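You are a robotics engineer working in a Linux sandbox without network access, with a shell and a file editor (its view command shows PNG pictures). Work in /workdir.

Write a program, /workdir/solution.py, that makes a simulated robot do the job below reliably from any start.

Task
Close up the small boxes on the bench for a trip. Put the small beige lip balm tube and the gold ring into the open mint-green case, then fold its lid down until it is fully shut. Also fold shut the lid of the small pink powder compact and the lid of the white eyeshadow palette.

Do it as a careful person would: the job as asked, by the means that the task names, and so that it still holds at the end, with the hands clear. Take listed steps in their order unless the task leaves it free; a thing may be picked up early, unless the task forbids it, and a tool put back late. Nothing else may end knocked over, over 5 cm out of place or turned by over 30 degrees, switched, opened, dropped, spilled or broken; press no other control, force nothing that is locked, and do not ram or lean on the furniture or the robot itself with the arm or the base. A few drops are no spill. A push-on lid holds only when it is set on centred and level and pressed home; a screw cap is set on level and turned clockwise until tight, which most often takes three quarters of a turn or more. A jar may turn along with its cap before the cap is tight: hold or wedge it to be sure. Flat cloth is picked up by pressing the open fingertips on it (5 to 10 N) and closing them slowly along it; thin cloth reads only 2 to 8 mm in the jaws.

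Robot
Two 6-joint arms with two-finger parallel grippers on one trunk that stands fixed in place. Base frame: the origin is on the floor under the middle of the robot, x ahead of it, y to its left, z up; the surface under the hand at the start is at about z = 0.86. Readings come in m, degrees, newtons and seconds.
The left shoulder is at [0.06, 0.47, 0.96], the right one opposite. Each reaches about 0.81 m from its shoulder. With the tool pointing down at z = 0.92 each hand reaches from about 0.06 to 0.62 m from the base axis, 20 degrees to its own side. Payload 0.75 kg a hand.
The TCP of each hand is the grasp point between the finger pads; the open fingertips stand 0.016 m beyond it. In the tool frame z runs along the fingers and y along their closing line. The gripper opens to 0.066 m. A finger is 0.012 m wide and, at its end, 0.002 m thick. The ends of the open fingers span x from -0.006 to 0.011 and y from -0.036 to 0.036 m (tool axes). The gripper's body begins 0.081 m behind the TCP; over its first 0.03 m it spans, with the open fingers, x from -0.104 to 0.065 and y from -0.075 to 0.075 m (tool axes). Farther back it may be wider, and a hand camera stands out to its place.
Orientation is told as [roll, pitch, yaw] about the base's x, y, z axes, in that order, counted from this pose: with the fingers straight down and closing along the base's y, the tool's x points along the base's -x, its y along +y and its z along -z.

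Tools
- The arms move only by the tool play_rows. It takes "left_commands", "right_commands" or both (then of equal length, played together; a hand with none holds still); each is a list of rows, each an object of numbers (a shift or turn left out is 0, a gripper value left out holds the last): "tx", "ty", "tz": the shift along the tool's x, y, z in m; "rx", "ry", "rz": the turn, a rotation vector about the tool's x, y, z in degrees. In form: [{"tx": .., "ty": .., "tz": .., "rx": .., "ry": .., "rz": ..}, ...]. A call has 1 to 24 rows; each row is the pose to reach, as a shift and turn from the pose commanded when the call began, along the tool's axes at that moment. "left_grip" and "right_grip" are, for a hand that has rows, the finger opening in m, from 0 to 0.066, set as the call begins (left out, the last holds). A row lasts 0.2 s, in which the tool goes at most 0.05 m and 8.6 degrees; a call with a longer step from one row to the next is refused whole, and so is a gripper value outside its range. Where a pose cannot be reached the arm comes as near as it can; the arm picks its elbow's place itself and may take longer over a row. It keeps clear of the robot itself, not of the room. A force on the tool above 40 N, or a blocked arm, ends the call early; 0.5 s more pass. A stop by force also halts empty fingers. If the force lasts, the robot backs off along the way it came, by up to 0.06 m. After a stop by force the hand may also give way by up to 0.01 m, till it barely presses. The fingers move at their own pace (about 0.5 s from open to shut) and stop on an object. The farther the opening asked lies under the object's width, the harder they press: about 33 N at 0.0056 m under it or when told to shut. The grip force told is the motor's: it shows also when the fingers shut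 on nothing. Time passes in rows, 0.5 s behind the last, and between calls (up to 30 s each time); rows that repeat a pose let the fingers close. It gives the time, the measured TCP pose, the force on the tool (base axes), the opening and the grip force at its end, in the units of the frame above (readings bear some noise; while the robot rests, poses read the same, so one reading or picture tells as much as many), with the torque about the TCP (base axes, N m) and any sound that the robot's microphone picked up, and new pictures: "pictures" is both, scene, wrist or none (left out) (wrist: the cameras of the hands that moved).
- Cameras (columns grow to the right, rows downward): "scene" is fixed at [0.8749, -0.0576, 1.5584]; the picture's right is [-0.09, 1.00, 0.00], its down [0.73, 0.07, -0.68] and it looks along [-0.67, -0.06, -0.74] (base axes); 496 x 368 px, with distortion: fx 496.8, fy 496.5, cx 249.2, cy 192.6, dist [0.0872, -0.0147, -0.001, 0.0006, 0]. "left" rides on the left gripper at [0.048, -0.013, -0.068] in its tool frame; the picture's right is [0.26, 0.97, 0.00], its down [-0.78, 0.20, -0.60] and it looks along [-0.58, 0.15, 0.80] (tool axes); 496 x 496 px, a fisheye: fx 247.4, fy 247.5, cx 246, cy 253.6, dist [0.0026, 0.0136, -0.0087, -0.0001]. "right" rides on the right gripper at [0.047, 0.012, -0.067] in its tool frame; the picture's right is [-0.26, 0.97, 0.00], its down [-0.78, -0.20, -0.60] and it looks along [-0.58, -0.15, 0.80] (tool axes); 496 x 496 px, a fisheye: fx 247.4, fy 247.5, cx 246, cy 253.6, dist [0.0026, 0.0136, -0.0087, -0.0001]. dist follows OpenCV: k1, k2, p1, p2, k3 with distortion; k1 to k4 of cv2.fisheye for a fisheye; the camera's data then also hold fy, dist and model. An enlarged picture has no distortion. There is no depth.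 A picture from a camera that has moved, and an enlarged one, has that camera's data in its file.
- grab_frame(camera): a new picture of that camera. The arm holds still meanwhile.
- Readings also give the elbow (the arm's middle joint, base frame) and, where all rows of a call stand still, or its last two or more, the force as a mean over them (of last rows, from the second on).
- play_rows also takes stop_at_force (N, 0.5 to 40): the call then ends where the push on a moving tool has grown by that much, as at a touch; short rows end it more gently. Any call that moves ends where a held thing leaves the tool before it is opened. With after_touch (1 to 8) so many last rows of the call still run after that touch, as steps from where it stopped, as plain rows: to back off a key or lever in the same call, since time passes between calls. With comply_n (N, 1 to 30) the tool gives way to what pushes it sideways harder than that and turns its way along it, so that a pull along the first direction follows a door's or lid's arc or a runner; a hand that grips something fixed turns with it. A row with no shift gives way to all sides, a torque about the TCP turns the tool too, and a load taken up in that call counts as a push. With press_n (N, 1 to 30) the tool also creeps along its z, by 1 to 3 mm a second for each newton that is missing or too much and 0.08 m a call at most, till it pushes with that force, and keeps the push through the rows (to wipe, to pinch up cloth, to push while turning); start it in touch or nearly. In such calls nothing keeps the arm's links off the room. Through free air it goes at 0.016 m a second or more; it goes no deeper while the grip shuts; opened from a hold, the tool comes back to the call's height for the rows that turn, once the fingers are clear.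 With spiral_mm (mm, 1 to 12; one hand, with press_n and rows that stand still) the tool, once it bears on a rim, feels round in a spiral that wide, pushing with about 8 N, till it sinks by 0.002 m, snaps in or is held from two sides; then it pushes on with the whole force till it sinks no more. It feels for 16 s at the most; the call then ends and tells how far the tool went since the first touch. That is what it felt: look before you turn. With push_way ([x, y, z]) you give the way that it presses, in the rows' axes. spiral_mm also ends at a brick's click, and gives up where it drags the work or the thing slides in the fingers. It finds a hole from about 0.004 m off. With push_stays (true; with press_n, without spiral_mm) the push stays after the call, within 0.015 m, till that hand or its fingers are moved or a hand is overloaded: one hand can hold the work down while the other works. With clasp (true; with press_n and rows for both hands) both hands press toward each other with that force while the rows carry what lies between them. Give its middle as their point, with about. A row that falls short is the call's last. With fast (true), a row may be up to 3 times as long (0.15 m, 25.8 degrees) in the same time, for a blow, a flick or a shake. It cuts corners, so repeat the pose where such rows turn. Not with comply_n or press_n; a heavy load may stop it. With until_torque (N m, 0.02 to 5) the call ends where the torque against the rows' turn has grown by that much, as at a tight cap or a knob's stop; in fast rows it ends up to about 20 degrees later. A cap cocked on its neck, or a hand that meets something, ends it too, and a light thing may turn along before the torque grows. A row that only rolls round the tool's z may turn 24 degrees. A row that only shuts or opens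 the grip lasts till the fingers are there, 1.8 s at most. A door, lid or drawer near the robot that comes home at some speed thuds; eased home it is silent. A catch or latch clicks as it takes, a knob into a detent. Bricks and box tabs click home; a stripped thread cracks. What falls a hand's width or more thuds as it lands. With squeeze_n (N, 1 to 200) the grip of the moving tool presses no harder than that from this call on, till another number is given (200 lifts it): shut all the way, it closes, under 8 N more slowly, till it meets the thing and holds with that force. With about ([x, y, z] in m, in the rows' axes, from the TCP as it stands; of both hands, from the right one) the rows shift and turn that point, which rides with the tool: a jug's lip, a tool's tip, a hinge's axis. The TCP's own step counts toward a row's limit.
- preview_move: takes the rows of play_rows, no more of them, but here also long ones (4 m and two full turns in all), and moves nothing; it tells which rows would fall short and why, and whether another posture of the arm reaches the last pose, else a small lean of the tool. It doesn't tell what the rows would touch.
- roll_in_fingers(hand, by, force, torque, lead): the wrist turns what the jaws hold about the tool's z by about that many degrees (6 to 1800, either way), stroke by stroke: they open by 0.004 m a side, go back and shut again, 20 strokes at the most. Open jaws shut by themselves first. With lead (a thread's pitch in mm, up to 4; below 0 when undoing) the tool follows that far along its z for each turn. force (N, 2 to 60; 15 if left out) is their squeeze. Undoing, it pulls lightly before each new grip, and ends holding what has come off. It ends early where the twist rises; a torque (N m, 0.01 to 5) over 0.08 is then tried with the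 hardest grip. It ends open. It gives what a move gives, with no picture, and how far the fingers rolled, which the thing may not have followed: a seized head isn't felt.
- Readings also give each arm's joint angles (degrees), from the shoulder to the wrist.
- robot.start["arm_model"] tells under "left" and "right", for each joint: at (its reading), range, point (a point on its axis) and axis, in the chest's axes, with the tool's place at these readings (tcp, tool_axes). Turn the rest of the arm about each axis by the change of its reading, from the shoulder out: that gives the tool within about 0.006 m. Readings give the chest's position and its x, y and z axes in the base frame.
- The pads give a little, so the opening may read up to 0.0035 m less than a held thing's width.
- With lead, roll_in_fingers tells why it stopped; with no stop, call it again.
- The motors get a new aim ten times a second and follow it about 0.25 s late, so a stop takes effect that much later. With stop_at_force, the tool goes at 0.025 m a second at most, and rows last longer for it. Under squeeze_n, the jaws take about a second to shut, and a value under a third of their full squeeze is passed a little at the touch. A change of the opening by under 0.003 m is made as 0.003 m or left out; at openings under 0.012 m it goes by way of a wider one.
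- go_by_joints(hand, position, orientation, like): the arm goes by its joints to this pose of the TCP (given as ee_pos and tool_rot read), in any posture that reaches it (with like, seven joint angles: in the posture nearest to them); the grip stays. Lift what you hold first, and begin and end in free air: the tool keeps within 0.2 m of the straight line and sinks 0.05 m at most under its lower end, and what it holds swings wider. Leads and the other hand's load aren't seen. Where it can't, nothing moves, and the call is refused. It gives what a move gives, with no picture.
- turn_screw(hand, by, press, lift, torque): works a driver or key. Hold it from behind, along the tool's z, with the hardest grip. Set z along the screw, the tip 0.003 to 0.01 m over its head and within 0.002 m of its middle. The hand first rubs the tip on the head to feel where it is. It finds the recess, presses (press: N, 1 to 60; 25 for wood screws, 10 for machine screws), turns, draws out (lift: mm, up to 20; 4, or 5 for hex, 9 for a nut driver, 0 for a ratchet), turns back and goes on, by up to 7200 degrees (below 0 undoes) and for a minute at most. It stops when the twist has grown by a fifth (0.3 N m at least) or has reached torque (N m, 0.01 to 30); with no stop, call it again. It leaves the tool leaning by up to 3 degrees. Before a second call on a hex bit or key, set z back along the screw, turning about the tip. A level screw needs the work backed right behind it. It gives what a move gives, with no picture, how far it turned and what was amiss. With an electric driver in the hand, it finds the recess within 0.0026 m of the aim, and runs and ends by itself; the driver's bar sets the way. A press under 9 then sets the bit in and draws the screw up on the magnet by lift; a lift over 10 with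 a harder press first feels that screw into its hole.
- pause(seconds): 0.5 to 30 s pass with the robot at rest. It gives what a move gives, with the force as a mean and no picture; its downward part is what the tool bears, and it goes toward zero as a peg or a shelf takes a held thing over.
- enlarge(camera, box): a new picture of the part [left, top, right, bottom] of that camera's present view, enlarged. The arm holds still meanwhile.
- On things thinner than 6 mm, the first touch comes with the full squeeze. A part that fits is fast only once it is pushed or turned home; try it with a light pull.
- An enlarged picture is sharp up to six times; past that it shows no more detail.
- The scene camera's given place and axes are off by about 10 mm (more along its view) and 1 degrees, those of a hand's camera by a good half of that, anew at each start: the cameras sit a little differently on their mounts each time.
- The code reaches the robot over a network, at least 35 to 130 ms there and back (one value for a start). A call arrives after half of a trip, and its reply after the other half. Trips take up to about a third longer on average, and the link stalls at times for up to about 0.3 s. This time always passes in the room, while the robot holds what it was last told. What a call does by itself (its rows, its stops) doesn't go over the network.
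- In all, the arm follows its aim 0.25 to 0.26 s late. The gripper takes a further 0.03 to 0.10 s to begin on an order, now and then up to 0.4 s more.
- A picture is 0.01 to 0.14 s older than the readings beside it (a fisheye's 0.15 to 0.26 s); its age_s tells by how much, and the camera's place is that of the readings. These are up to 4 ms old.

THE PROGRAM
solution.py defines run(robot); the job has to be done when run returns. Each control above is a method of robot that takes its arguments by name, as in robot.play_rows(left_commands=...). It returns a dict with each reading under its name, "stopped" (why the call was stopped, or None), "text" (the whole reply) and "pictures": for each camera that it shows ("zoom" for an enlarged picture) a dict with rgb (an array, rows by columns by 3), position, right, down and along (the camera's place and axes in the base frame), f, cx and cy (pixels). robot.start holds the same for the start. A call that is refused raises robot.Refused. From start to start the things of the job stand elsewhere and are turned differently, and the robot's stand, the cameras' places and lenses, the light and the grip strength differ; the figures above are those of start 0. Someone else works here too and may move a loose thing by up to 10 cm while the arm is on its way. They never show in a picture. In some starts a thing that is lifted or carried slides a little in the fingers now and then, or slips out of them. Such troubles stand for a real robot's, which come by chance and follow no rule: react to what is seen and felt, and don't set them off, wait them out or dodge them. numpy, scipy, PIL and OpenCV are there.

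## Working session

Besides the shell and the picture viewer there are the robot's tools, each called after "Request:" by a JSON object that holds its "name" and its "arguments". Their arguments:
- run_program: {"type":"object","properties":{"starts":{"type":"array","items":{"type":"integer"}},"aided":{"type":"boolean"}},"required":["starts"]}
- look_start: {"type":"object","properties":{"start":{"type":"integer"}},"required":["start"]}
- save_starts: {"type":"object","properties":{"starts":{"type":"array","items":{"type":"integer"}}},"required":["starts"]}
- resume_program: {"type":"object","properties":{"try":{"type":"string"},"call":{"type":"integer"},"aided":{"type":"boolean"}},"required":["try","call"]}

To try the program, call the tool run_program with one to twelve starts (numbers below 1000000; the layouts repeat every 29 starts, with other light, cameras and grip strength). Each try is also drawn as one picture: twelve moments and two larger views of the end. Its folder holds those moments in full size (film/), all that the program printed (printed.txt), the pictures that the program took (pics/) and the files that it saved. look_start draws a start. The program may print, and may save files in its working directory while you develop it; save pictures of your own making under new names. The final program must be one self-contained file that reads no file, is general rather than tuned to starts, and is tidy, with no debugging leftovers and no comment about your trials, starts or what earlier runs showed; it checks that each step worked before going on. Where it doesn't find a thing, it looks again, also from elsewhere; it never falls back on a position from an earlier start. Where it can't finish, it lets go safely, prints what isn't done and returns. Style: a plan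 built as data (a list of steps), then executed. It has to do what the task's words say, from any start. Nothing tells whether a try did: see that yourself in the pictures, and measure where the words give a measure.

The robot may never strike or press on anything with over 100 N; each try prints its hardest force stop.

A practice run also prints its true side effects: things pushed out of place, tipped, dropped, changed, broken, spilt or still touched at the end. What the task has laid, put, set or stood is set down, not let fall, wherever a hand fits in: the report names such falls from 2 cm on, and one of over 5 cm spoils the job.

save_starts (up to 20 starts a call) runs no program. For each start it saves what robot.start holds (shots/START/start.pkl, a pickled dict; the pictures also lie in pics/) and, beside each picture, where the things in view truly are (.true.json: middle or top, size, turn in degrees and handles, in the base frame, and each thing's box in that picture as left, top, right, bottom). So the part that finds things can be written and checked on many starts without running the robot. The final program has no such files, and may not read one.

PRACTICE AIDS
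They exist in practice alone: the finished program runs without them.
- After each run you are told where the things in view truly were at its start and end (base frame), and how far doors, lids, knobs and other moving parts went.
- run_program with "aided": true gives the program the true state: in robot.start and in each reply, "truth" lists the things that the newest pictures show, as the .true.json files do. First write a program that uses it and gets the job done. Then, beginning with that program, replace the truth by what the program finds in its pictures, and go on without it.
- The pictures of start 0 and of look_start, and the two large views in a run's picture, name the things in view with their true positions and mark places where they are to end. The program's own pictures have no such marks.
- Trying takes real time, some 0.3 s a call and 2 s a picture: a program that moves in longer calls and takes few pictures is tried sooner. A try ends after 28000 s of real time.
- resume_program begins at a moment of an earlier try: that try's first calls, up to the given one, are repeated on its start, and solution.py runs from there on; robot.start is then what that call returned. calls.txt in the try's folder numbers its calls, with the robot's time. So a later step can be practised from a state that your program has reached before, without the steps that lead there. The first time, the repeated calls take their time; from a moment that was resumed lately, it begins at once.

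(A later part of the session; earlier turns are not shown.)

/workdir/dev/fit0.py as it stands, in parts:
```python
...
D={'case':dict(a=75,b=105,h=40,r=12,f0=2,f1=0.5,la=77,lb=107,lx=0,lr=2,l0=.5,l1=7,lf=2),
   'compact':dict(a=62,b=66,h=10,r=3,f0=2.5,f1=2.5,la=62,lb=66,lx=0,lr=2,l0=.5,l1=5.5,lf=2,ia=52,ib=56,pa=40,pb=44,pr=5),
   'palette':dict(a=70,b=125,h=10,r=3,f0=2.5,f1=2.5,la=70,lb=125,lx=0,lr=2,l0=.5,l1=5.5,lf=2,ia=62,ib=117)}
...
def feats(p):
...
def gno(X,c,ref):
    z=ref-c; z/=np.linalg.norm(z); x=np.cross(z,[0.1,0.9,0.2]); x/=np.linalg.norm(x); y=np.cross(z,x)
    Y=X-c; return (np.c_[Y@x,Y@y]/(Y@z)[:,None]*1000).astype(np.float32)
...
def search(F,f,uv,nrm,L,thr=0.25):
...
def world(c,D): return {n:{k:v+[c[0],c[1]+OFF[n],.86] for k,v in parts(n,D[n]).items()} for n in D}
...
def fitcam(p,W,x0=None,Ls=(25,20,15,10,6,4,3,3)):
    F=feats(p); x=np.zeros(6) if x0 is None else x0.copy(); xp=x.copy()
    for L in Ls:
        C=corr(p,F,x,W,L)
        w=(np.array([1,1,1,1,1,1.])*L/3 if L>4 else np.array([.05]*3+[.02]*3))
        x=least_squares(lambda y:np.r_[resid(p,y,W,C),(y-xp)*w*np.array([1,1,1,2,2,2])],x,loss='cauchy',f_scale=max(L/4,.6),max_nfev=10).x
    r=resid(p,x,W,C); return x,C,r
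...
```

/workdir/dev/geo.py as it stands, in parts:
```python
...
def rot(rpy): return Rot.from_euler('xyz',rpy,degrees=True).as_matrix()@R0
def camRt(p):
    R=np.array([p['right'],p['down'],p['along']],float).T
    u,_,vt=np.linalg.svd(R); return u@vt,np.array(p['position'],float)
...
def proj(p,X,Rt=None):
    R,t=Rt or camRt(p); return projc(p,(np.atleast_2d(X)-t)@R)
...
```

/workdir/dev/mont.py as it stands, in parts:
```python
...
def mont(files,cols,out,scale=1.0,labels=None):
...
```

```bash
cd /workdir; cat > dev/t7.py <<'E'
from fit0 import *
np.set_printoptions(linewidth=200,suppress=True)
out=pickle.load(open('dev/poses.pkl','rb'))
J6=[0,1,3,4,5,6]
def fk(m,q):
    R=np.eye(3); t=np.zeros(3); ax=[]; pt=[]
    for j in J6:
        a=np.array(m['axis'][j]); p=np.array(m['point'][j]); ax.append(R@a); pt.append(R@p+t+[0,0,.96])
        Rj=Rot.from_rotvec(a/np.linalg.norm(a)*(q[j]-m['at'][j]),degrees=True).as_matrix()
        t=t+R@(p-Rj@p); R=R@Rj
    return R@np.array(m['tcp'])+t+[0,0,.96],R@np.array(m['tool_axes']).T,np.array(ax),np.array(pt)
for (run,h),L in out.items():
    log=pickle.load(open(f'runs/{run}/log.pkl','rb')); m=log[0][1]['arm_model'][h]
    A=[];B=[];TQ=[]
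    for r,x,_,_ in L:
        P,R,ax,pt=fk(m,r[h+'_joint angles']); c=np.array(r['pictures'][h]['position']); Rt=rot(r[h+'_tool_rot'])
        Jj=np.r_[ax.T,(np.cross(ax,c-pt)*1000*np.pi/180).T]
        Jh=np.block([[Rt,np.zeros((3,3))],[np.zeros((3,3)),Rt]])
        F=np.array(r[h+'_wrist_force']); T=np.array(r[h+'_wrist_torque'])
        tq=np.array([a@(T+np.cross(P-p,F)) for a,p in zip(ax,pt)]); TQ.append(tq)
        A.append(np.c_[Jj,Jh]); B.append(x)
    print(run,h,'fk err',np.round((P-r[h+'_ee_pos'])*1000,1))
    w=np.array([1/.2]*3+[1/1.]*3); pr=np.array([1/3]*6+[1/.6]*3+[1/4]*3)
    AA=np.vstack([a*w[:,None] for a in A]+[np.diag(pr)]); BB=np.concatenate([b*w for b in B]+[np.zeros(12)])
    s=np.linalg.lstsq(AA,BB,rcond=None)[0]; print(np.round(s,1))
    for a,b,tq in zip(A,B,TQ):
        e=b-a@s; ej=np.linalg.lstsq(np.r_[a[:,:6]*w[:,None],np.eye(6)/1.5],np.r_[e*w,np.zeros(6)],rcond=None)[0]
        if h=='right': print('  ',np.round(e,1),np.round(ej,2),np.round(tq,1))
    print('  rms',np.round(np.std([b-a@s for a,b in zip(A,B)],axis=0),2))
E
python3 dev/t7.py
```

```text
004_start1 right fk err [ 0.3 -0.1  0.1]
[ 0.7  0.9 -1.1 -2.8  1.6 -0.4 -0.4  0.4  0.  -3.8 -3.7  2.4]
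   [ 0.1 -0.1  0.1  0.  -0.8  2.3] [-0.04 -0.12 -0.28 -0.05  0.29 -0.11] [0.5 1.8 5.4 0.2 3.4 0.1]
   [-0.2 -0.  -0.  -1.   1.5 -3.2] [ 0.39  0.13  0.45 -0.18 -0.5   0.41] [-0.2 -0.1 -4.3 -0.  -2.5  0. ]
   [ 0.1 -0.3  0.1 -1.  -1.8 -0.2] [ 0.02 -0.46  0.55 -0.16 -0.32  0.01] [-0.5  1.   4.8  0.4  2.4 -0.1]
   [-0.2 -0.2  0.  -0.7  2.5  0.5] [ 0.34  0.19 -0.44 -0.13  0.15  0.37] [ 0.  -0.7 -0.5  0.  -0.1  0.1]
   [-0.5  0.6  0.1  1.7  1.3 -3. ] [-0.14  0.77 -0.5   0.21  0.44 -0.21] [-0.2 -0.5 -5.5 -0.  -3.9 -0. ]
   [0.1 0.1 0.1 1.  0.  0. ] [-0.15  0.09 -0.13  0.16 -0.03 -0.24] [ 1.2 -0.5 -5.2 -0.2 -3.4  0. ]
   [-0.1 -0.3 -0.1  0.4  0.6 -0.8] [ 0.09  0.1   0.   -0.25 -0.21  0.18] [ 0.4 -0.1 -3.7  0.  -2.9 -0.1]
   [ 0.1  0.1 -0.1  0.9 -0.7 -0.6] [-0.24  0.01  0.09  0.15 -0.13 -0.17] [-0.2  1.   1.3  0.   0.4  0. ]
   [-0.2  0.6  0.   1.9  0.6 -1.2] [-0.3   0.59 -0.36  0.35  0.33 -0.35] [-0.3  0.1 -4.5  0.3 -2.6 -0. ]
   [ 0.2 -0.2  0.   0.1 -1.   3.1] [-0.04 -0.36 -0.11 -0.09  0.15 -0.04] [-0.4  1.5  5.  -0.3  2.8 -0. ]
   [ 0.1  0.   0.2 -0.1  0.7  1.4] [ 0.02  0.14 -0.47  0.05  0.25 -0.16] [-0.4  2.5  6.  -0.3  4.3 -0. ]
   [-0.   0.2 -0.1  0.8  0.5  1.8] [-0.1   0.24 -0.69  0.16  0.52  0.05] [0.5 0.4 1.7 0.2 1.5 0. ]
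  rms [0.18 0.28 0.08 0.93 1.16 1.89]
004_start1 left fk err [-0.5 -0.2 -0.2]
[ 0.7 -0.2  0.1 -1.1 -0.7  0.7 -0.3 -0.  -0.1  1.3  3.4  1.3]
  rms [0.31 0.12 0.15 0.83 1.   2.79]
004_start29 right fk err [ 0.3 -0.3  0.5]
[ 2.7 -0.4  0.7 -5.1 -2.3  5.6  0.3 -0.4  0.2  2.7  0.2 -3.3]
   [ 0.  -0.1 -0.   1.3  1.3  0.3] [ 0.01  0.18 -0.29 -0.03 -0.07  0.03] [ 0.4 -1.   0.1  0.1  1.   0. ]
   [ 0.2 -0.1 -0.2 -2.  -0.2 -1. ] [ 0.02 -0.48  0.88  0.12 -0.57  0.22] [-0.3 -0.4 -5.6 -0.1 -4.3 -0.1]
   [-0.1 -0.  -0.1 -2.5 -0.2  1.2] [ 0.2  -0.4   0.36 -0.15  0.16  0.24] [ 0.4 -0.7 -3.  -0.2 -1.8 -0.1]
   [ 0.1 -0.3  0.3 -1.  -2.6  1. ] [-0.14 -0.36  0.3  -0.12 -0.15 -0.54] [-0.1 -1.  -0.8 -0.1 -0.5  0.1]
   [-1.   0.8  0.1  0.8 -0.7 -6.4] [-0.06  0.5   0.43 -0.21  0.33 -0.28] [-0.2 -0.9  0.3  0.   1.3 -0. ]
   [-0.1  0.5  0.  -0.4  0.7 -1.8] [ 0.01  0.27 -0.11  0.27  0.22 -0.05] [ 1.  -1.4 -6.5 -0.2 -5.5  0. ]
   [ 0.3 -0.4 -0.2 -0.8  2.5  0.9] [ 0.28 -0.08 -0.14  0.02 -0.28  0.47] [ 0.4  2.1  1.2  0.3 -0.4  0. ]
   [-0.2  0.  -0.2 -1.1  0.1  2.1] [ 0.11 -0.1  -0.2  -0.13  0.45  0.32] [-0.1 -0.   0.9 -0.1  1.1  0.1]
   [-0.3 -0.  -0.1  1.1  0.6  1.7] [ 0.06  0.21 -0.62 -0.31  0.42  0.32] [-0.6 -0.5 -5.7  0.4 -3.8 -0. ]
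   [ 0.5 -0.5 -0.1 -1.2 -0.3  3. ] [ 0.08 -0.62  0.42 -0.02 -0.47  0.2 ] [0.3 3.2 6.9 0.1 5.2 0.1]
   [ 0.  -0.   0.3  1.  -1.  -2. ] [-0.14  0.14  0.09 -0.04 -0.2  -0.47] [-0.6 -0.9  0.2 -0.3  1.2  0. ]
   [ 0.3 -0.3  0.   1.1 -0.3  0.4] [-0.1  -0.   -0.11 -0.05 -0.29 -0.13] [-0.6 -1.  -0.  -0.3  0.9  0.1]
  rms [0.36 0.36 0.17 1.28 1.2  2.39]
004_start29 left fk err [-0.1 -0.2  0.7]
[ 0.  -0.6  0.6  0.3 -0.5  2.  -0.4  0.8 -0.2 -3.4  7.1  8.9]
  rms [0.2  0.23 0.13 0.36 0.39 1.46]
```

```bash
cd /workdir
cat > dev/t8.py <<'E'
from fit0 import *; from mont import mont
np.set_printoptions(linewidth=200,suppress=True)
def mount(r,h):
    p=r['pictures'][h]; R,t=camRt(p); Rt=rot(r[h+'_tool_rot']); return Rt.T@R,Rt.T@(t-r[h+'_ee_pos'])
G=np.array([-2.5,7.5,2., -14,19,3.8,19.5, 0.])  # tip x0,x1,thick ; at 45mm: x0,x1,y0,y1 ; tip y0
def finger(G,op,s):
    P=[[x,s*(op/2*1000+y),16] for x in G[0:2] for y in (G[7],G[7]+G[2])]+[[x,s*(op/2*1000+y),16-45] for x in G[3:5] for y in G[5:7]]
    return np.array(P)/1000
def fpose(M,x): return Rot.from_rotvec(x[:3],degrees=True).as_matrix()@M[0],M[1]+x[3:]/1000
def fsamp(G,op,Rt):
    o=[]
    for s in (1,-1):
        X=finger(G,op,s); i=cv2.convexHull(gno(X,Rt[1],X.mean(0)),returnPoints=False)[:,0]
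        for a,b in zip(i,np.roll(i,-1)):
            if a>3 and b>3: continue
            l=np.linalg.norm(X[a]-X[b])
            if l<0.004: continue
            t=np.linspace(.15,.85,10) if l<.02 else (np.linspace(.05,.7,16) if a<4 else np.linspace(.3,.95,16))
            o.append((s,a,b,t))
    return o
def pts(G,op,o): return np.vstack([finger(G,op,s)[a]*(1-t[:,None])+finger(G,op,s)[b]*t[:,None] for s,a,b,t in o])
def fcorr(p,F,M,x,G,op,L):
    Rt=fpose(M,x); o=fsamp(G,op,Rt); uv=proj(p,pts(G,op,o),Rt); d=proj(p,pts(G,op,[(s,a,b,t+1e-3) for s,a,b,t in o]),Rt)-uv
    d/=np.linalg.norm(d,axis=1)[:,None]; nr=np.c_[d[:,1],-d[:,0]]; q,ok=search(F,'dark',uv,nr,L); return o,q,nr,ok
def fres(p,M,x,G,op,C):
    o,q,nr,ok=C; return ((proj(p,pts(G,op,o),fpose(M,x))-q)*nr).sum(1)[ok]
V=[]
for s in range(40):
    r=pickle.load(open(f'shots/{s}/start.pkl','rb'))
    for h in('left','right'):
        p=r['pictures'][h]; F=feats(p); F['mask'][:]=0; F['dark']=-np.minimum(F['light'],0.9); V.append([p,F,mount(r,h),np.zeros(6),r[h+'_opening'],h])
for h in('left','right'): print(h,np.std([v[2][1] for v in V if v[5]==h],axis=0)*1000,np.mean([v[2][1] for v in V if v[5]==h],axis=0)*1000)
pr=np.array([1/.5]*3+[1/3]*3)
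for L in (40,30,20,12,8,5,4,3,3):
    Cs=[]
    for v in V:
        p,F,M,x,op,h=v; C=fcorr(p,F,M,x,G,op,L); Cs.append(C)
        v[3]=least_squares(lambda y:np.r_[fres(p,M,y,G,op,C),y*pr*max(1,L/5)],x,loss='soft_l1',f_scale=max(L/8,.5),max_nfev=6).x
    if L>12: continue
    S=np.eye(7)*.05; g=np.zeros(7); al=[]
    for v,C in zip(V,Cs):
        p,F,M,x,op,h=v; r=fres(p,M,x,G,op,C); al.append(r)
        Jg=np.array([(fres(p,M,x,G+np.eye(8)[i]*.01,op,C)-r)/.01 for i in range(7)]).T; Jx=np.array([(fres(p,M,x+np.eye(6)[i]*.01,G,op,C)-r)/.01 for i in range(6)]).T
        w=1/(1+(r/.7)**2); Hx=Jx.T@(Jx*w[:,None])+np.diag(pr**2); Hgx=Jg.T@(Jx*w[:,None]); K=Hgx@np.linalg.inv(Hx)
        S+=Jg.T@(Jg*w[:,None])-K@Hgx.T; g+=Jg.T@(w*r)-K@(Jx.T@(w*r)+pr**2*x)
    G[:7]-=np.linalg.solve(S,g); print(L,np.round(G,2),np.median(np.abs(np.concatenate(al))).round(2))
X=np.array([v[3] for v in V]); print(X.mean(0).round(2),X.std(0).round(2),np.abs(X).max(0).round(1)); print(X[2:4].round(1),X[58:60].round(1))
ims=[]
for k in (3,4,59,np.abs(X[:,3:]).sum(1).argmax()):
    p,F,M,x,op,h=V[k]; im=cv2.resize((255*(p['rgb'][...,::-1]/255.)**.7).astype(np.uint8),None,fx=2,fy=2,interpolation=cv2.INTER_CUBIC)
    for u in proj(p,pts(G,op,fsamp(G,op,fpose(M,x))),fpose(M,x)): cv2.circle(im,tuple(np.round(((u+.5)*2-.5)*16).astype(int)),20,(255,0,0),-1,cv2.LINE_AA,4)
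    ims.append(im[300:700,100:900])
mont(ims,2,'dev/a.png')
E
time python3 dev/t8.py
```

```text
left [0.47518926 0.43873901 0.37526522] [ 47.47810237 -12.46093725 -67.83311483]
right [0.4584345 0.5321562 0.2053981] [ 47.51543128  12.47736102 -66.85782087]
12 [ -1.39   8.12   1.97 -16.47  17.79   4.07  20.     0.  ] 0.29
8 [ -1.29   8.11   2.09 -16.78  17.77   4.09  19.95   0.  ] 0.15
5 [ -1.25   8.14   2.05 -16.8   17.77   4.08  19.94   0.  ] 0.12
4 [ -1.25   8.14   2.06 -16.79  17.79   4.08  19.91   0.  ] 0.12
3 [ -1.25   8.14   2.05 -16.77  17.8    4.06  19.85   0.  ] 0.12
3 [ -1.25   8.12   2.1  -16.81  17.79   4.08  19.91   0.  ] 0.12
[-0.03  0.01 -0.11 -0.01  0.37 -0.04] [0.3  0.31 0.34 4.51 3.68 4.97] [ 1.1  0.9  1.3 15.1 11.2 15.7]
[[-0.  -0.1 -0.4  2.6  2.1  1.5]
 [-0.1  0.2 -0.  -2.5 -3.2  3.5]] [[-0.3  0.6  0.2 -3.2  7.7  8.2]
 [-0.  -0.1 -0.4  2.9 -0.8 -6.5]]
real	0m10.576s
user	0m9.416s
sys	0m0.611s
```

View /workdir/dev/a.png

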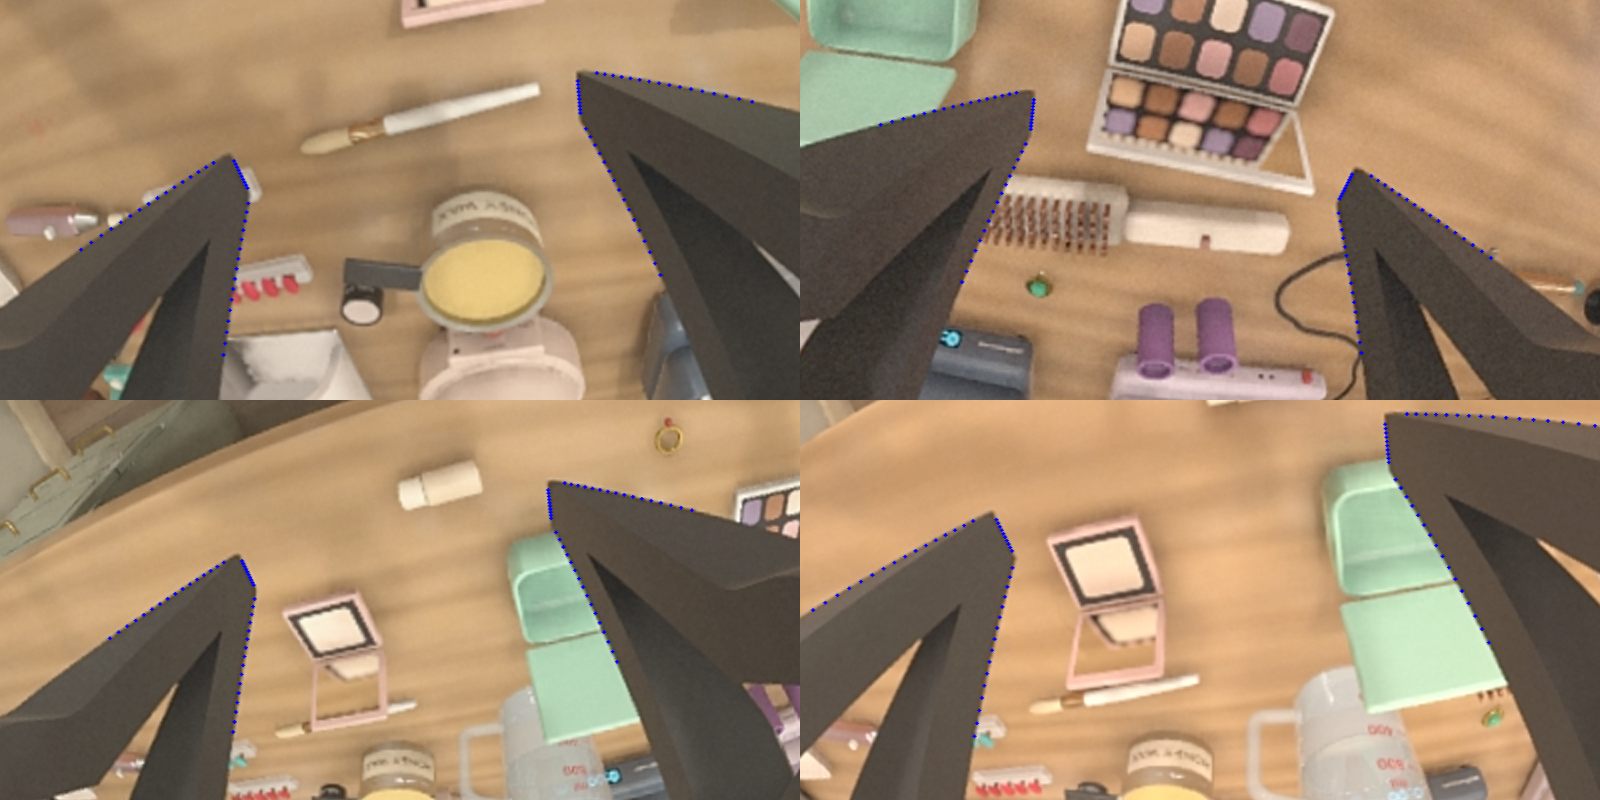

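```bash
cd /workdir
mkdir -p src; cat > src/10_geometry.py <<'E'
from dataclasses import dataclass

import cv2
import numpy as np
from scipy.ndimage import gaussian_filter1d, map_coordinates
from scipy.spatial.transform import Rotation

MM = 0.001
X, Y, Z = np.eye(3)


class Trouble(Exception):
    """A step cannot go on as it was planned."""


# ---------------------------------------------------------------- geometry

def unit(vectors):
    return vectors / np.linalg.norm(vectors, axis=-1, keepdims=True)


def turn(axis, degrees):
    return cv2.Rodrigues(np.radians(degrees) * np.asarray(axis, float))[0]


def frame(rotation=np.eye(3), origin=(0, 0, 0)):
    pose = np.eye(4)
    pose[:3, :3], pose[:3, 3] = rotation, origin
    return pose


def nudge(six):
    """The pose of a shift (m) and a rotation vector (degrees)."""
    return frame(turn(six[3:], 1), six[:3])


def step_between(start, end):
    """Shift and rotation vector from one pose to another, in the first one's axes."""
    step = np.linalg.inv(start) @ end
    return np.r_[step[:3, 3], Rotation.from_matrix(step[:3, :3]).as_rotvec(degrees=True)]


def place(pose, points):
    return np.asarray(points) @ pose[:3, :3].T + pose[:3, 3]


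def shifted(pose, by):
    return frame(origin=by) @ pose


def plate(length, width, radius, height):
    """The rim of a level rectangle with rounded corners."""
    angles = np.concatenate([np.linspace(0, np.pi / 2, 5) + k * np.pi / 2 for k in range(4)])
    corners = np.repeat([(1, 1), (-1, 1), (-1, -1), (1, -1)], 5, axis=0)
    rim = corners * (length / 2 - radius, width / 2 - radius) + radius * np.c_[np.cos(angles), np.sin(angles)]
    return np.c_[rim, np.full(len(rim), height)]


def slab(length, width, radius, bottom, top, fillets):
    """Points that span a block with rounded corners and filleted lower and upper edges."""
    layers = []
    for angle in np.linspace(0, np.pi / 2, 4):
        for fillet, level, inward in zip(fillets, (bottom, top), (1, -1)):
            inset = fillet * (1 - np.cos(angle))
            layers.append(plate(length - 2 * inset, width - 2 * inset, max(radius - inset, 0.01),
                                level + inward * fillet * (1 - np.sin(angle))))
    return np.vstack(layers)


def rod(radius, start, end, height):
    """Points that span a cylinder lying along x."""
    rim = plate(2 * radius, 2 * radius, radius, 0)[:, :2]
    return np.array([(x, y, height + z) for x in (start, end) for y, z in rim])


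class Silhouette:
    """The outline of a convex solid as seen from an eye."""

    def __init__(self, points, eye):
        ahead = unit(unit(points - eye).mean(axis=0))
        across = unit(np.cross(ahead, np.eye(3)[np.abs(ahead).argmin()]))
        rays = (points - eye) @ np.c_[across, np.cross(ahead, across), ahead]
        flat = (1000 * rays[:, :2] / np.maximum(rays[:, 2:], 1e-4)).astype(np.float32)
        self.eye = eye
        self.corners = points[cv2.convexHull(flat, returnPoints=False)[:, 0]]
        self.edges = np.roll(self.corners, -1, axis=0) - self.corners
        self.outward = unit(np.cross(self.edges, self.corners - eye) + 1e-15)

    def samples(self, spacing):
        """Points along the outline, `spacing` radians apart, and the outward direction at each."""
        rays = unit(self.corners - self.eye)
        spans = np.linalg.norm(np.roll(rays, -1, axis=0) - rays, axis=1)
        ends = np.r_[0, np.cumsum(spans)]
        along = np.arange(min(spacing, ends[-1]) / 2, ends[-1], spacing)
        edge = np.searchsorted(ends, along) - 1
        share = (along - ends[edge]) / spans[edge]
        return self.corners[edge] + self.edges[edge] * share[:, None], self.outward[edge]

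    def covers(self, points):
        return ((points - self.eye) @ self.outward.T).max(axis=1) < 0

E
cat > src/20_things.py <<'E'

# ---------------------------------------------------------------- the things and their shapes

@dataclass
class Part:
    """A convex piece of a thing, and the colour cue by which it stands out from what is round it."""
    points: np.ndarray
    cue: str
    on_lid: bool = False
    solid: bool = True


@dataclass(eq=False)
class Thing:
    """Its place is x, y, heading and the angle of its lid, if it has one; the hinge is on its +x side."""
    name: str
    size: np.ndarray
    parts: list
    sign: str
    lid_top: float = 0.0

    @property
    def pivot(self):
        return self.size * (0.5, 0, 1)

    def frames(self, where, bench):
        """The poses of its body and of its lid."""
        body = frame(turn(Z, where[2]), (where[0], where[1], bench))
        return body, body @ frame(turn(Y, where[3]), self.pivot)


def make_box(name, size, radius, fillets, lid, cue, sign, inlays=()):
    """A box with a flat lid, from measures in mm."""
    length, width, height = size
    lid_length, lid_width, lid_bottom, lid_top = lid
    cover = slab(lid_length, lid_width, 2.3, lid_bottom, lid_top, (1.8, 1.8)) - (length / 2 + 2, 0, 0)
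    parts = [Part(MM * slab(length, width, radius, 0, height, fillets), cue), Part(MM * cover, cue, on_lid=True)]
    parts += [Part(MM * plate(*shape, height), shade, solid=False) for shape, shade in inlays]
    return Thing(name, MM * np.array(size), parts, sign, MM * lid_top)


CASE = make_box('mint-green case', (75, 105, 40), 14, (7.7, 0.9), (77.2, 107, 0.8, 7.5), 'green', 'green')
COMPACT = make_box('pink powder compact', (62, 66, 10), 3.4, (3.5, 2.9), (63, 65.5, 0, 5.3), 'pale', 'pink',
                   [((53.5, 57.7, 0.1), 'dark'), ((41.6, 44.3, 4.6), 'light')])
PALETTE = make_box('white eyeshadow palette', (70, 125, 10), 4, (4.4, 1.7), (71.5, 124.3, 0, 5.3), 'pale', 'patterned',
                   [((61.2, 116.5, 0.1), 'dark')])
TUBE = Thing('lip balm tube', MM * np.array((52, 22, 20)),
             [Part(MM * rod(10.5, -26, 11, 10), 'beige'), Part(MM * rod(9.5, 11, 26, 10), 'beige')], 'beige')
RING = Thing('gold ring', MM * np.array((26, 22, 6)),
             [Part(MM * slab(22, 22, 11, 0.5, 4, (1, 1)), 'gold'),
              Part(MM * plate(16.5, 16.5, 8.25, 2.5), 'not gold', solid=False),
              Part(MM * (slab(5, 5, 2.5, 0.5, 5.5, (2, 2)) + (12.5, 0, 0)), 'red')], 'gold')
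BOXES = (CASE, COMPACT, PALETTE)
THINGS = BOXES + (TUBE, RING)

# The gripper, in tool axes. A finger's sections are (z, x from, x to, y from, y to) in mm,
# with y counted outward from half the opening.
FINGER_SECTIONS = ((16, -1.25, 8.1, 0, 2.1), (-29, -16.8, 17.8, 4.1, 19.9), (-52, -29, 30, 6, 27))
TIP = MM * np.array((3.4, 0, 16))


def finger(side, opening, sections=FINGER_SECTIONS):
    return np.array([(MM * x, side * (MM * y + opening / 2), MM * z)
                     for z, *spans in sections for x in spans[:2] for y in spans[2:]])

E
cat > src/30_vision.py <<'E'

# ---------------------------------------------------------------- pictures

@dataclass
class Outline:
    """Points on a thing's expected edges, their pixels, the outward normals there and their cues."""
    points: np.ndarray
    on_lid: np.ndarray
    pixels: np.ndarray
    normals: np.ndarray
    cues: np.ndarray

    def only(self, keep):
        return Outline(*(column[keep] for column in vars(self).values()))

    def __len__(self):
        return len(self.points)


class Picture:
    """A hand camera's picture: its lens, and colour cues taken relative to the bench's wood."""

    CUES = ('green', 'pale', 'beige', 'gold', 'not gold', 'red', 'light', 'dark', 'finger')
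    WIDEST = np.radians(60)

    def __init__(self, shot):
        self.rgb = np.asarray(shot['rgb'], np.float32)
        self.focal = np.array((shot['f'], shot['fy']))
        self.centre = np.array((shot['cx'], shot['cy']))
        self.lens = np.r_[np.asarray(shot['dist'])[::-1], 1]
        axes = Rotation.from_matrix(np.c_[shot['right'], shot['down'], shot['along']])
        self.stated = frame(axes.as_matrix(), shot['position'])
        rows, columns = np.indices(self.rgb.shape[:2])
        self.clear = np.hypot(columns - self.centre[0], rows - self.centre[1]) < self.WIDEST * shot['f']

        smooth = cv2.GaussianBlur(self.rgb, (0, 0), 0.7) + 4
        redness, blueness = (np.log(smooth[..., k] / smooth[..., 1]) for k in (0, 2))
        wooden = (redness > 0.12) & (redness < 0.5) & (blueness < -0.2) & (smooth[..., 1] > 60) & self.clear
        wood = np.median(self.rgb[wooden if wooden.any() else self.clear], axis=0)
        r, g, b = np.moveaxis(self.rgb / wood, 2, 0)
        self.redness = redness - np.log((wood[0] + 4) / (wood[1] + 4))
        self.blueness = blueness - np.log((wood[2] + 4) / (wood[1] + 4))
        self.light = (r + g + b) / 3
        pale = b - (r + g) / 2
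        gold = -(self.blueness - self.redness / 2) / 0.25
        self.cues = np.float32([(g - r) / 0.45, pale / 0.25, (pale + 0.3 * self.light) / 0.2, gold, -gold,
                                self.redness / 0.4, self.light / 0.5, -self.light / 0.5,
                                -np.minimum(self.light, 0.75) / 0.3])

    def project(self, camera, points):
        rays = (np.asarray(points) - camera[:3, 3]) @ camera[:3, :3]
        aside = np.linalg.norm(rays[..., :2], axis=-1, keepdims=True) + 1e-12
        angle = np.arctan2(aside, rays[..., 2:])
        bend = np.polyval(self.lens, np.minimum(angle, 1.3) ** 2)
        return self.centre + self.focal * rays[..., :2] * angle * bend / aside

    def lookup(self, image, pixels, *channel):
        columns = np.clip(np.rint(pixels[..., 0]).astype(int), 0, self.rgb.shape[1] - 1)
        rows = np.clip(np.rint(pixels[..., 1]).astype(int), 0, self.rgb.shape[0] - 1)
        return image[(*channel, rows, columns)]

    def shows(self, pixels):
        inside = (pixels > 3).all(axis=-1) & (pixels < np.array(self.rgb.shape[1::-1]) - 4).all(axis=-1)
        return inside & self.lookup(self.clear, pixels)

    def hide(self, camera, solid):
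        """Leaves out what lies behind a solid, such as a finger."""
        rim = self.project(camera, Silhouette(solid, camera[:3, 3]).samples(0.01)[0])
        mask = cv2.fillPoly(np.zeros(self.clear.shape, np.uint8), [np.int32(np.rint(rim))], 1)
        self.clear &= cv2.dilate(mask, np.ones((9, 9), np.uint8)) == 0

    def outline(self, camera, parts, frames, spacing=0.011):
        """The edges of these parts that no other of them hides or runs into."""
        eye = camera[:3, 3]
        shapes = [Silhouette(place(frames[part.on_lid], part.points), eye) for part in parts]
        lid_between = (place(np.linalg.inv(frames[1]), eye)[2] > 0)
        columns = []
        for part, shape in zip(parts, shapes):
            points, outward = shape.samples(spacing)
            beside = points + outward * 0.007 * np.linalg.norm(points - eye, axis=1, keepdims=True)
            keep = np.ones(len(points), bool)
            for other, cover in zip(parts, shapes):
                merges = part.solid and other.solid and other is not part and other.cue == part.cue
                if merges or (not part.solid and other.on_lid and lid_between):
                    keep &= ~cover.covers(beside)
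            pixels = self.project(camera, points)
            along = self.project(camera, points + 1e-4 * np.cross(outward, unit(points - eye))) - pixels
            normals = unit(along[:, ::-1] * (-1, 1))
            columns.append([column[keep] for column in (
                place(np.linalg.inv(frames[part.on_lid]), points), np.full(len(points), part.on_lid),
                pixels, normals, np.full(len(points), self.CUES.index(part.cue)))])
        return Outline(*map(np.concatenate, zip(*columns)))

    def best_shift(self, outline, reach):
        """How well the outline matches at its best shift of up to `reach` pixels, and that shift."""
        outline = outline.only(np.linspace(0, len(outline) - 1, min(len(outline), 110)).astype(int))
        steps = np.arange(-reach, reach + 1, 2)
        shifts = np.stack(np.meshgrid(steps, steps), axis=-1).reshape(-1, 1, 2)
        pixels = outline.pixels + shifts
        inner, outer = (self.lookup(self.cues, pixels + side * outline.normals, outline.cues) for side in (-2, 2))
        match = np.where(self.shows(pixels), np.clip(inner - outer, -0.3, 1), 0.25).mean(axis=1)
        return match.max(), shifts[match.argmax(), 0]

    def edges(self, outline, reach):
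        """For each point of an outline, the pixel of the strongest edge near it, and whether there is one."""
        offsets = np.arange(-reach - 3, reach + 3.1, 0.5)
        pixels = outline.pixels[:, None] + outline.normals[:, None] * offsets[:, None]
        channel = np.broadcast_to(outline.cues[:, None], pixels.shape[:2])
        profile = map_coordinates(self.cues, [channel, pixels[..., 1], pixels[..., 0]], order=1, mode='nearest')
        fall = -7 * gaussian_filter1d(profile, 2, axis=1, order=1)
        nearness = np.exp(-0.5 * (offsets / reach) ** 2) * (np.abs(offsets) <= reach)
        peak = np.clip((fall * nearness).argmax(axis=1), 1, len(offsets) - 2)
        before, top, after = (fall[np.arange(len(peak)), peak + k] for k in (-1, 0, 1))
        between = np.clip((before - after) / np.minimum(2 * (before - 2 * top + after), -1e-6), -1, 1)
        found = outline.pixels + outline.normals * (offsets[peak] + between / 2)[:, None]
        return found, (top > 0.25) & (top >= np.maximum(before, after)) & self.shows(found)

    def sign_map(self, sign):
        """Where the picture has the colour that gives a thing away."""
        blur = cv2.GaussianBlur(self.light, (0, 0), 8)
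        return self.clear & {
            'green': (self.redness < -0.38) & (self.blueness < 0.4) & (self.light > 0.4),
            'pink': (self.blueness > 0.14) & (self.blueness < 0.42) & (self.redness > -0.09) & (self.light > 0.6),
            'patterned': (self.blueness > 0.4) & (self.redness > -0.2) & (np.abs(self.light - blur) > 0.05),
            'beige': (self.blueness > 0.1) & (self.redness > -0.3) & (self.light > np.maximum(blur + 0.08, 0.9)),
            'gold': self.blueness - cv2.GaussianBlur(self.blueness, (0, 0), 8) < -0.13,
        }[sign]


def fit(picture, mean, cov, active, scene, parts, start, reaches):
    """Moves a Gaussian estimate until the parts' outline lies on the picture's edges.

    `scene(state)` gives the camera's pose and the parts' frames; only the `active` entries bear on it.
    Returns the new mean and covariance, the share and the count of the outline's points in view that
    lie on an edge, and how far the result is from the old mean in squared standard deviations.
    """
    def misfit(state, outline, found):
        camera, frames = scene(state)
        points = np.where(outline.on_lid[:, None], place(frames[1], outline.points), place(frames[0], outline.points))
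        return ((picture.project(camera, points) - found) * outline.normals).sum(axis=1)

    prior = np.linalg.inv(cov[np.ix_(active, active)])
    state = start.copy()
    for reach in reaches:
        camera, frames = scene(state)
        outline = picture.outline(camera, parts, frames)
        outline = outline.only(picture.shows(outline.pixels))
        if len(outline) < 12:
            return mean, cov, 0.0, 0, np.inf
        found, usable = picture.edges(outline, reach)
        errors = misfit(state, outline, found)
        slopes = np.transpose([(misfit(state + 1e-5 * np.eye(len(state))[k], outline, found) - errors) / 1e-5
                               for k in active])
        step = np.zeros(len(active))
        for _ in range(4):
            weights = usable / (1 + ((errors + slopes @ step) / max(reach / 4, 0.6)) ** 2) / max(reach / 3, 1.2) ** 2
            information = prior + slopes.T @ (slopes * weights[:, None])
            step = -np.linalg.solve(information, prior @ (state - mean)[active] + slopes.T @ (weights * errors))
        state[active] += step
    hits = usable & (np.abs(errors + slopes @ step) < 1.1)
    change = (state - mean)[active]
    gain = cov[:, active] @ prior
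    cov = cov - gain @ (cov[np.ix_(active, active)] - np.linalg.inv(information)) @ gain.T
    return mean + gain @ change, (cov + cov.T) / 2, hits.mean(), hits.sum(), change @ prior @ change

E
cat > dev/build.py <<'E'
import glob,sys
src=''.join(open(f).read() for f in sorted(glob.glob('/workdir/src/*.py')))
open('/workdir/dev/sol.py','w').write(src)
if len(sys.argv)>1:
    if sys.argv[1]=='final': open('/workdir/solution.py','w').write(src)
    else: open('/workdir/solution.py','w').write(src+'\n\n'+open(sys.argv[1]).read())
E
python3 dev/build.py
cat > dev/t9.py <<'E'
from fit0 import *; from mont import mont
import sol
V=pickle.load(open('dev/V.pkl','rb')); D=pickle.load(open('dev/D.pkl','rb')); W=world([.35,-.1],D); ims=[]
for k,th,wh in ((5,sol.TUBE,[.25,-.182,-90,0]),(2,sol.TUBE,[.25,-.182,-90,0]),(6,sol.TUBE,[.25,-.182,-90,0]),(9,sol.RING,[.258,-.02,180,0]),(12,sol.RING,[.258,-.02,180,0]),(6,sol.RING,[.258,-.02,180,0])):
    p,x=V[k]; x=fitcam(p,W,x,(4,3,3))[0]; Rt=pose(p,x); fr=th.frames(wh,.86)
    c=proj(p,[wh[0],wh[1],.865],Rt)[0]; rad=int(p['f']*th.size[0]*.75/np.linalg.norm(Rt[1]-[wh[0],wh[1],.86])); s=200/rad
    M=np.array([[s,0,200-s*c[0]],[0,s,200-s*c[1]]]); im=cv2.warpAffine(p['rgb'][...,::-1].copy(),M,(400,400),flags=cv2.INTER_CUBIC)
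    for part in th.parts:
        for u in proj(p,sol.Silhouette(sol.place(fr[0],part.points),Rt[1]).samples(1.5/p['f'])[0],Rt): cv2.circle(im,tuple(np.round(M@np.r_[u,1]).astype(int)),1,(255,0,0),-1)
    ims.append(im)
mont(ims,3,'dev/a.png')
E
python3 dev/t9.py
```

```text
(no output)
```

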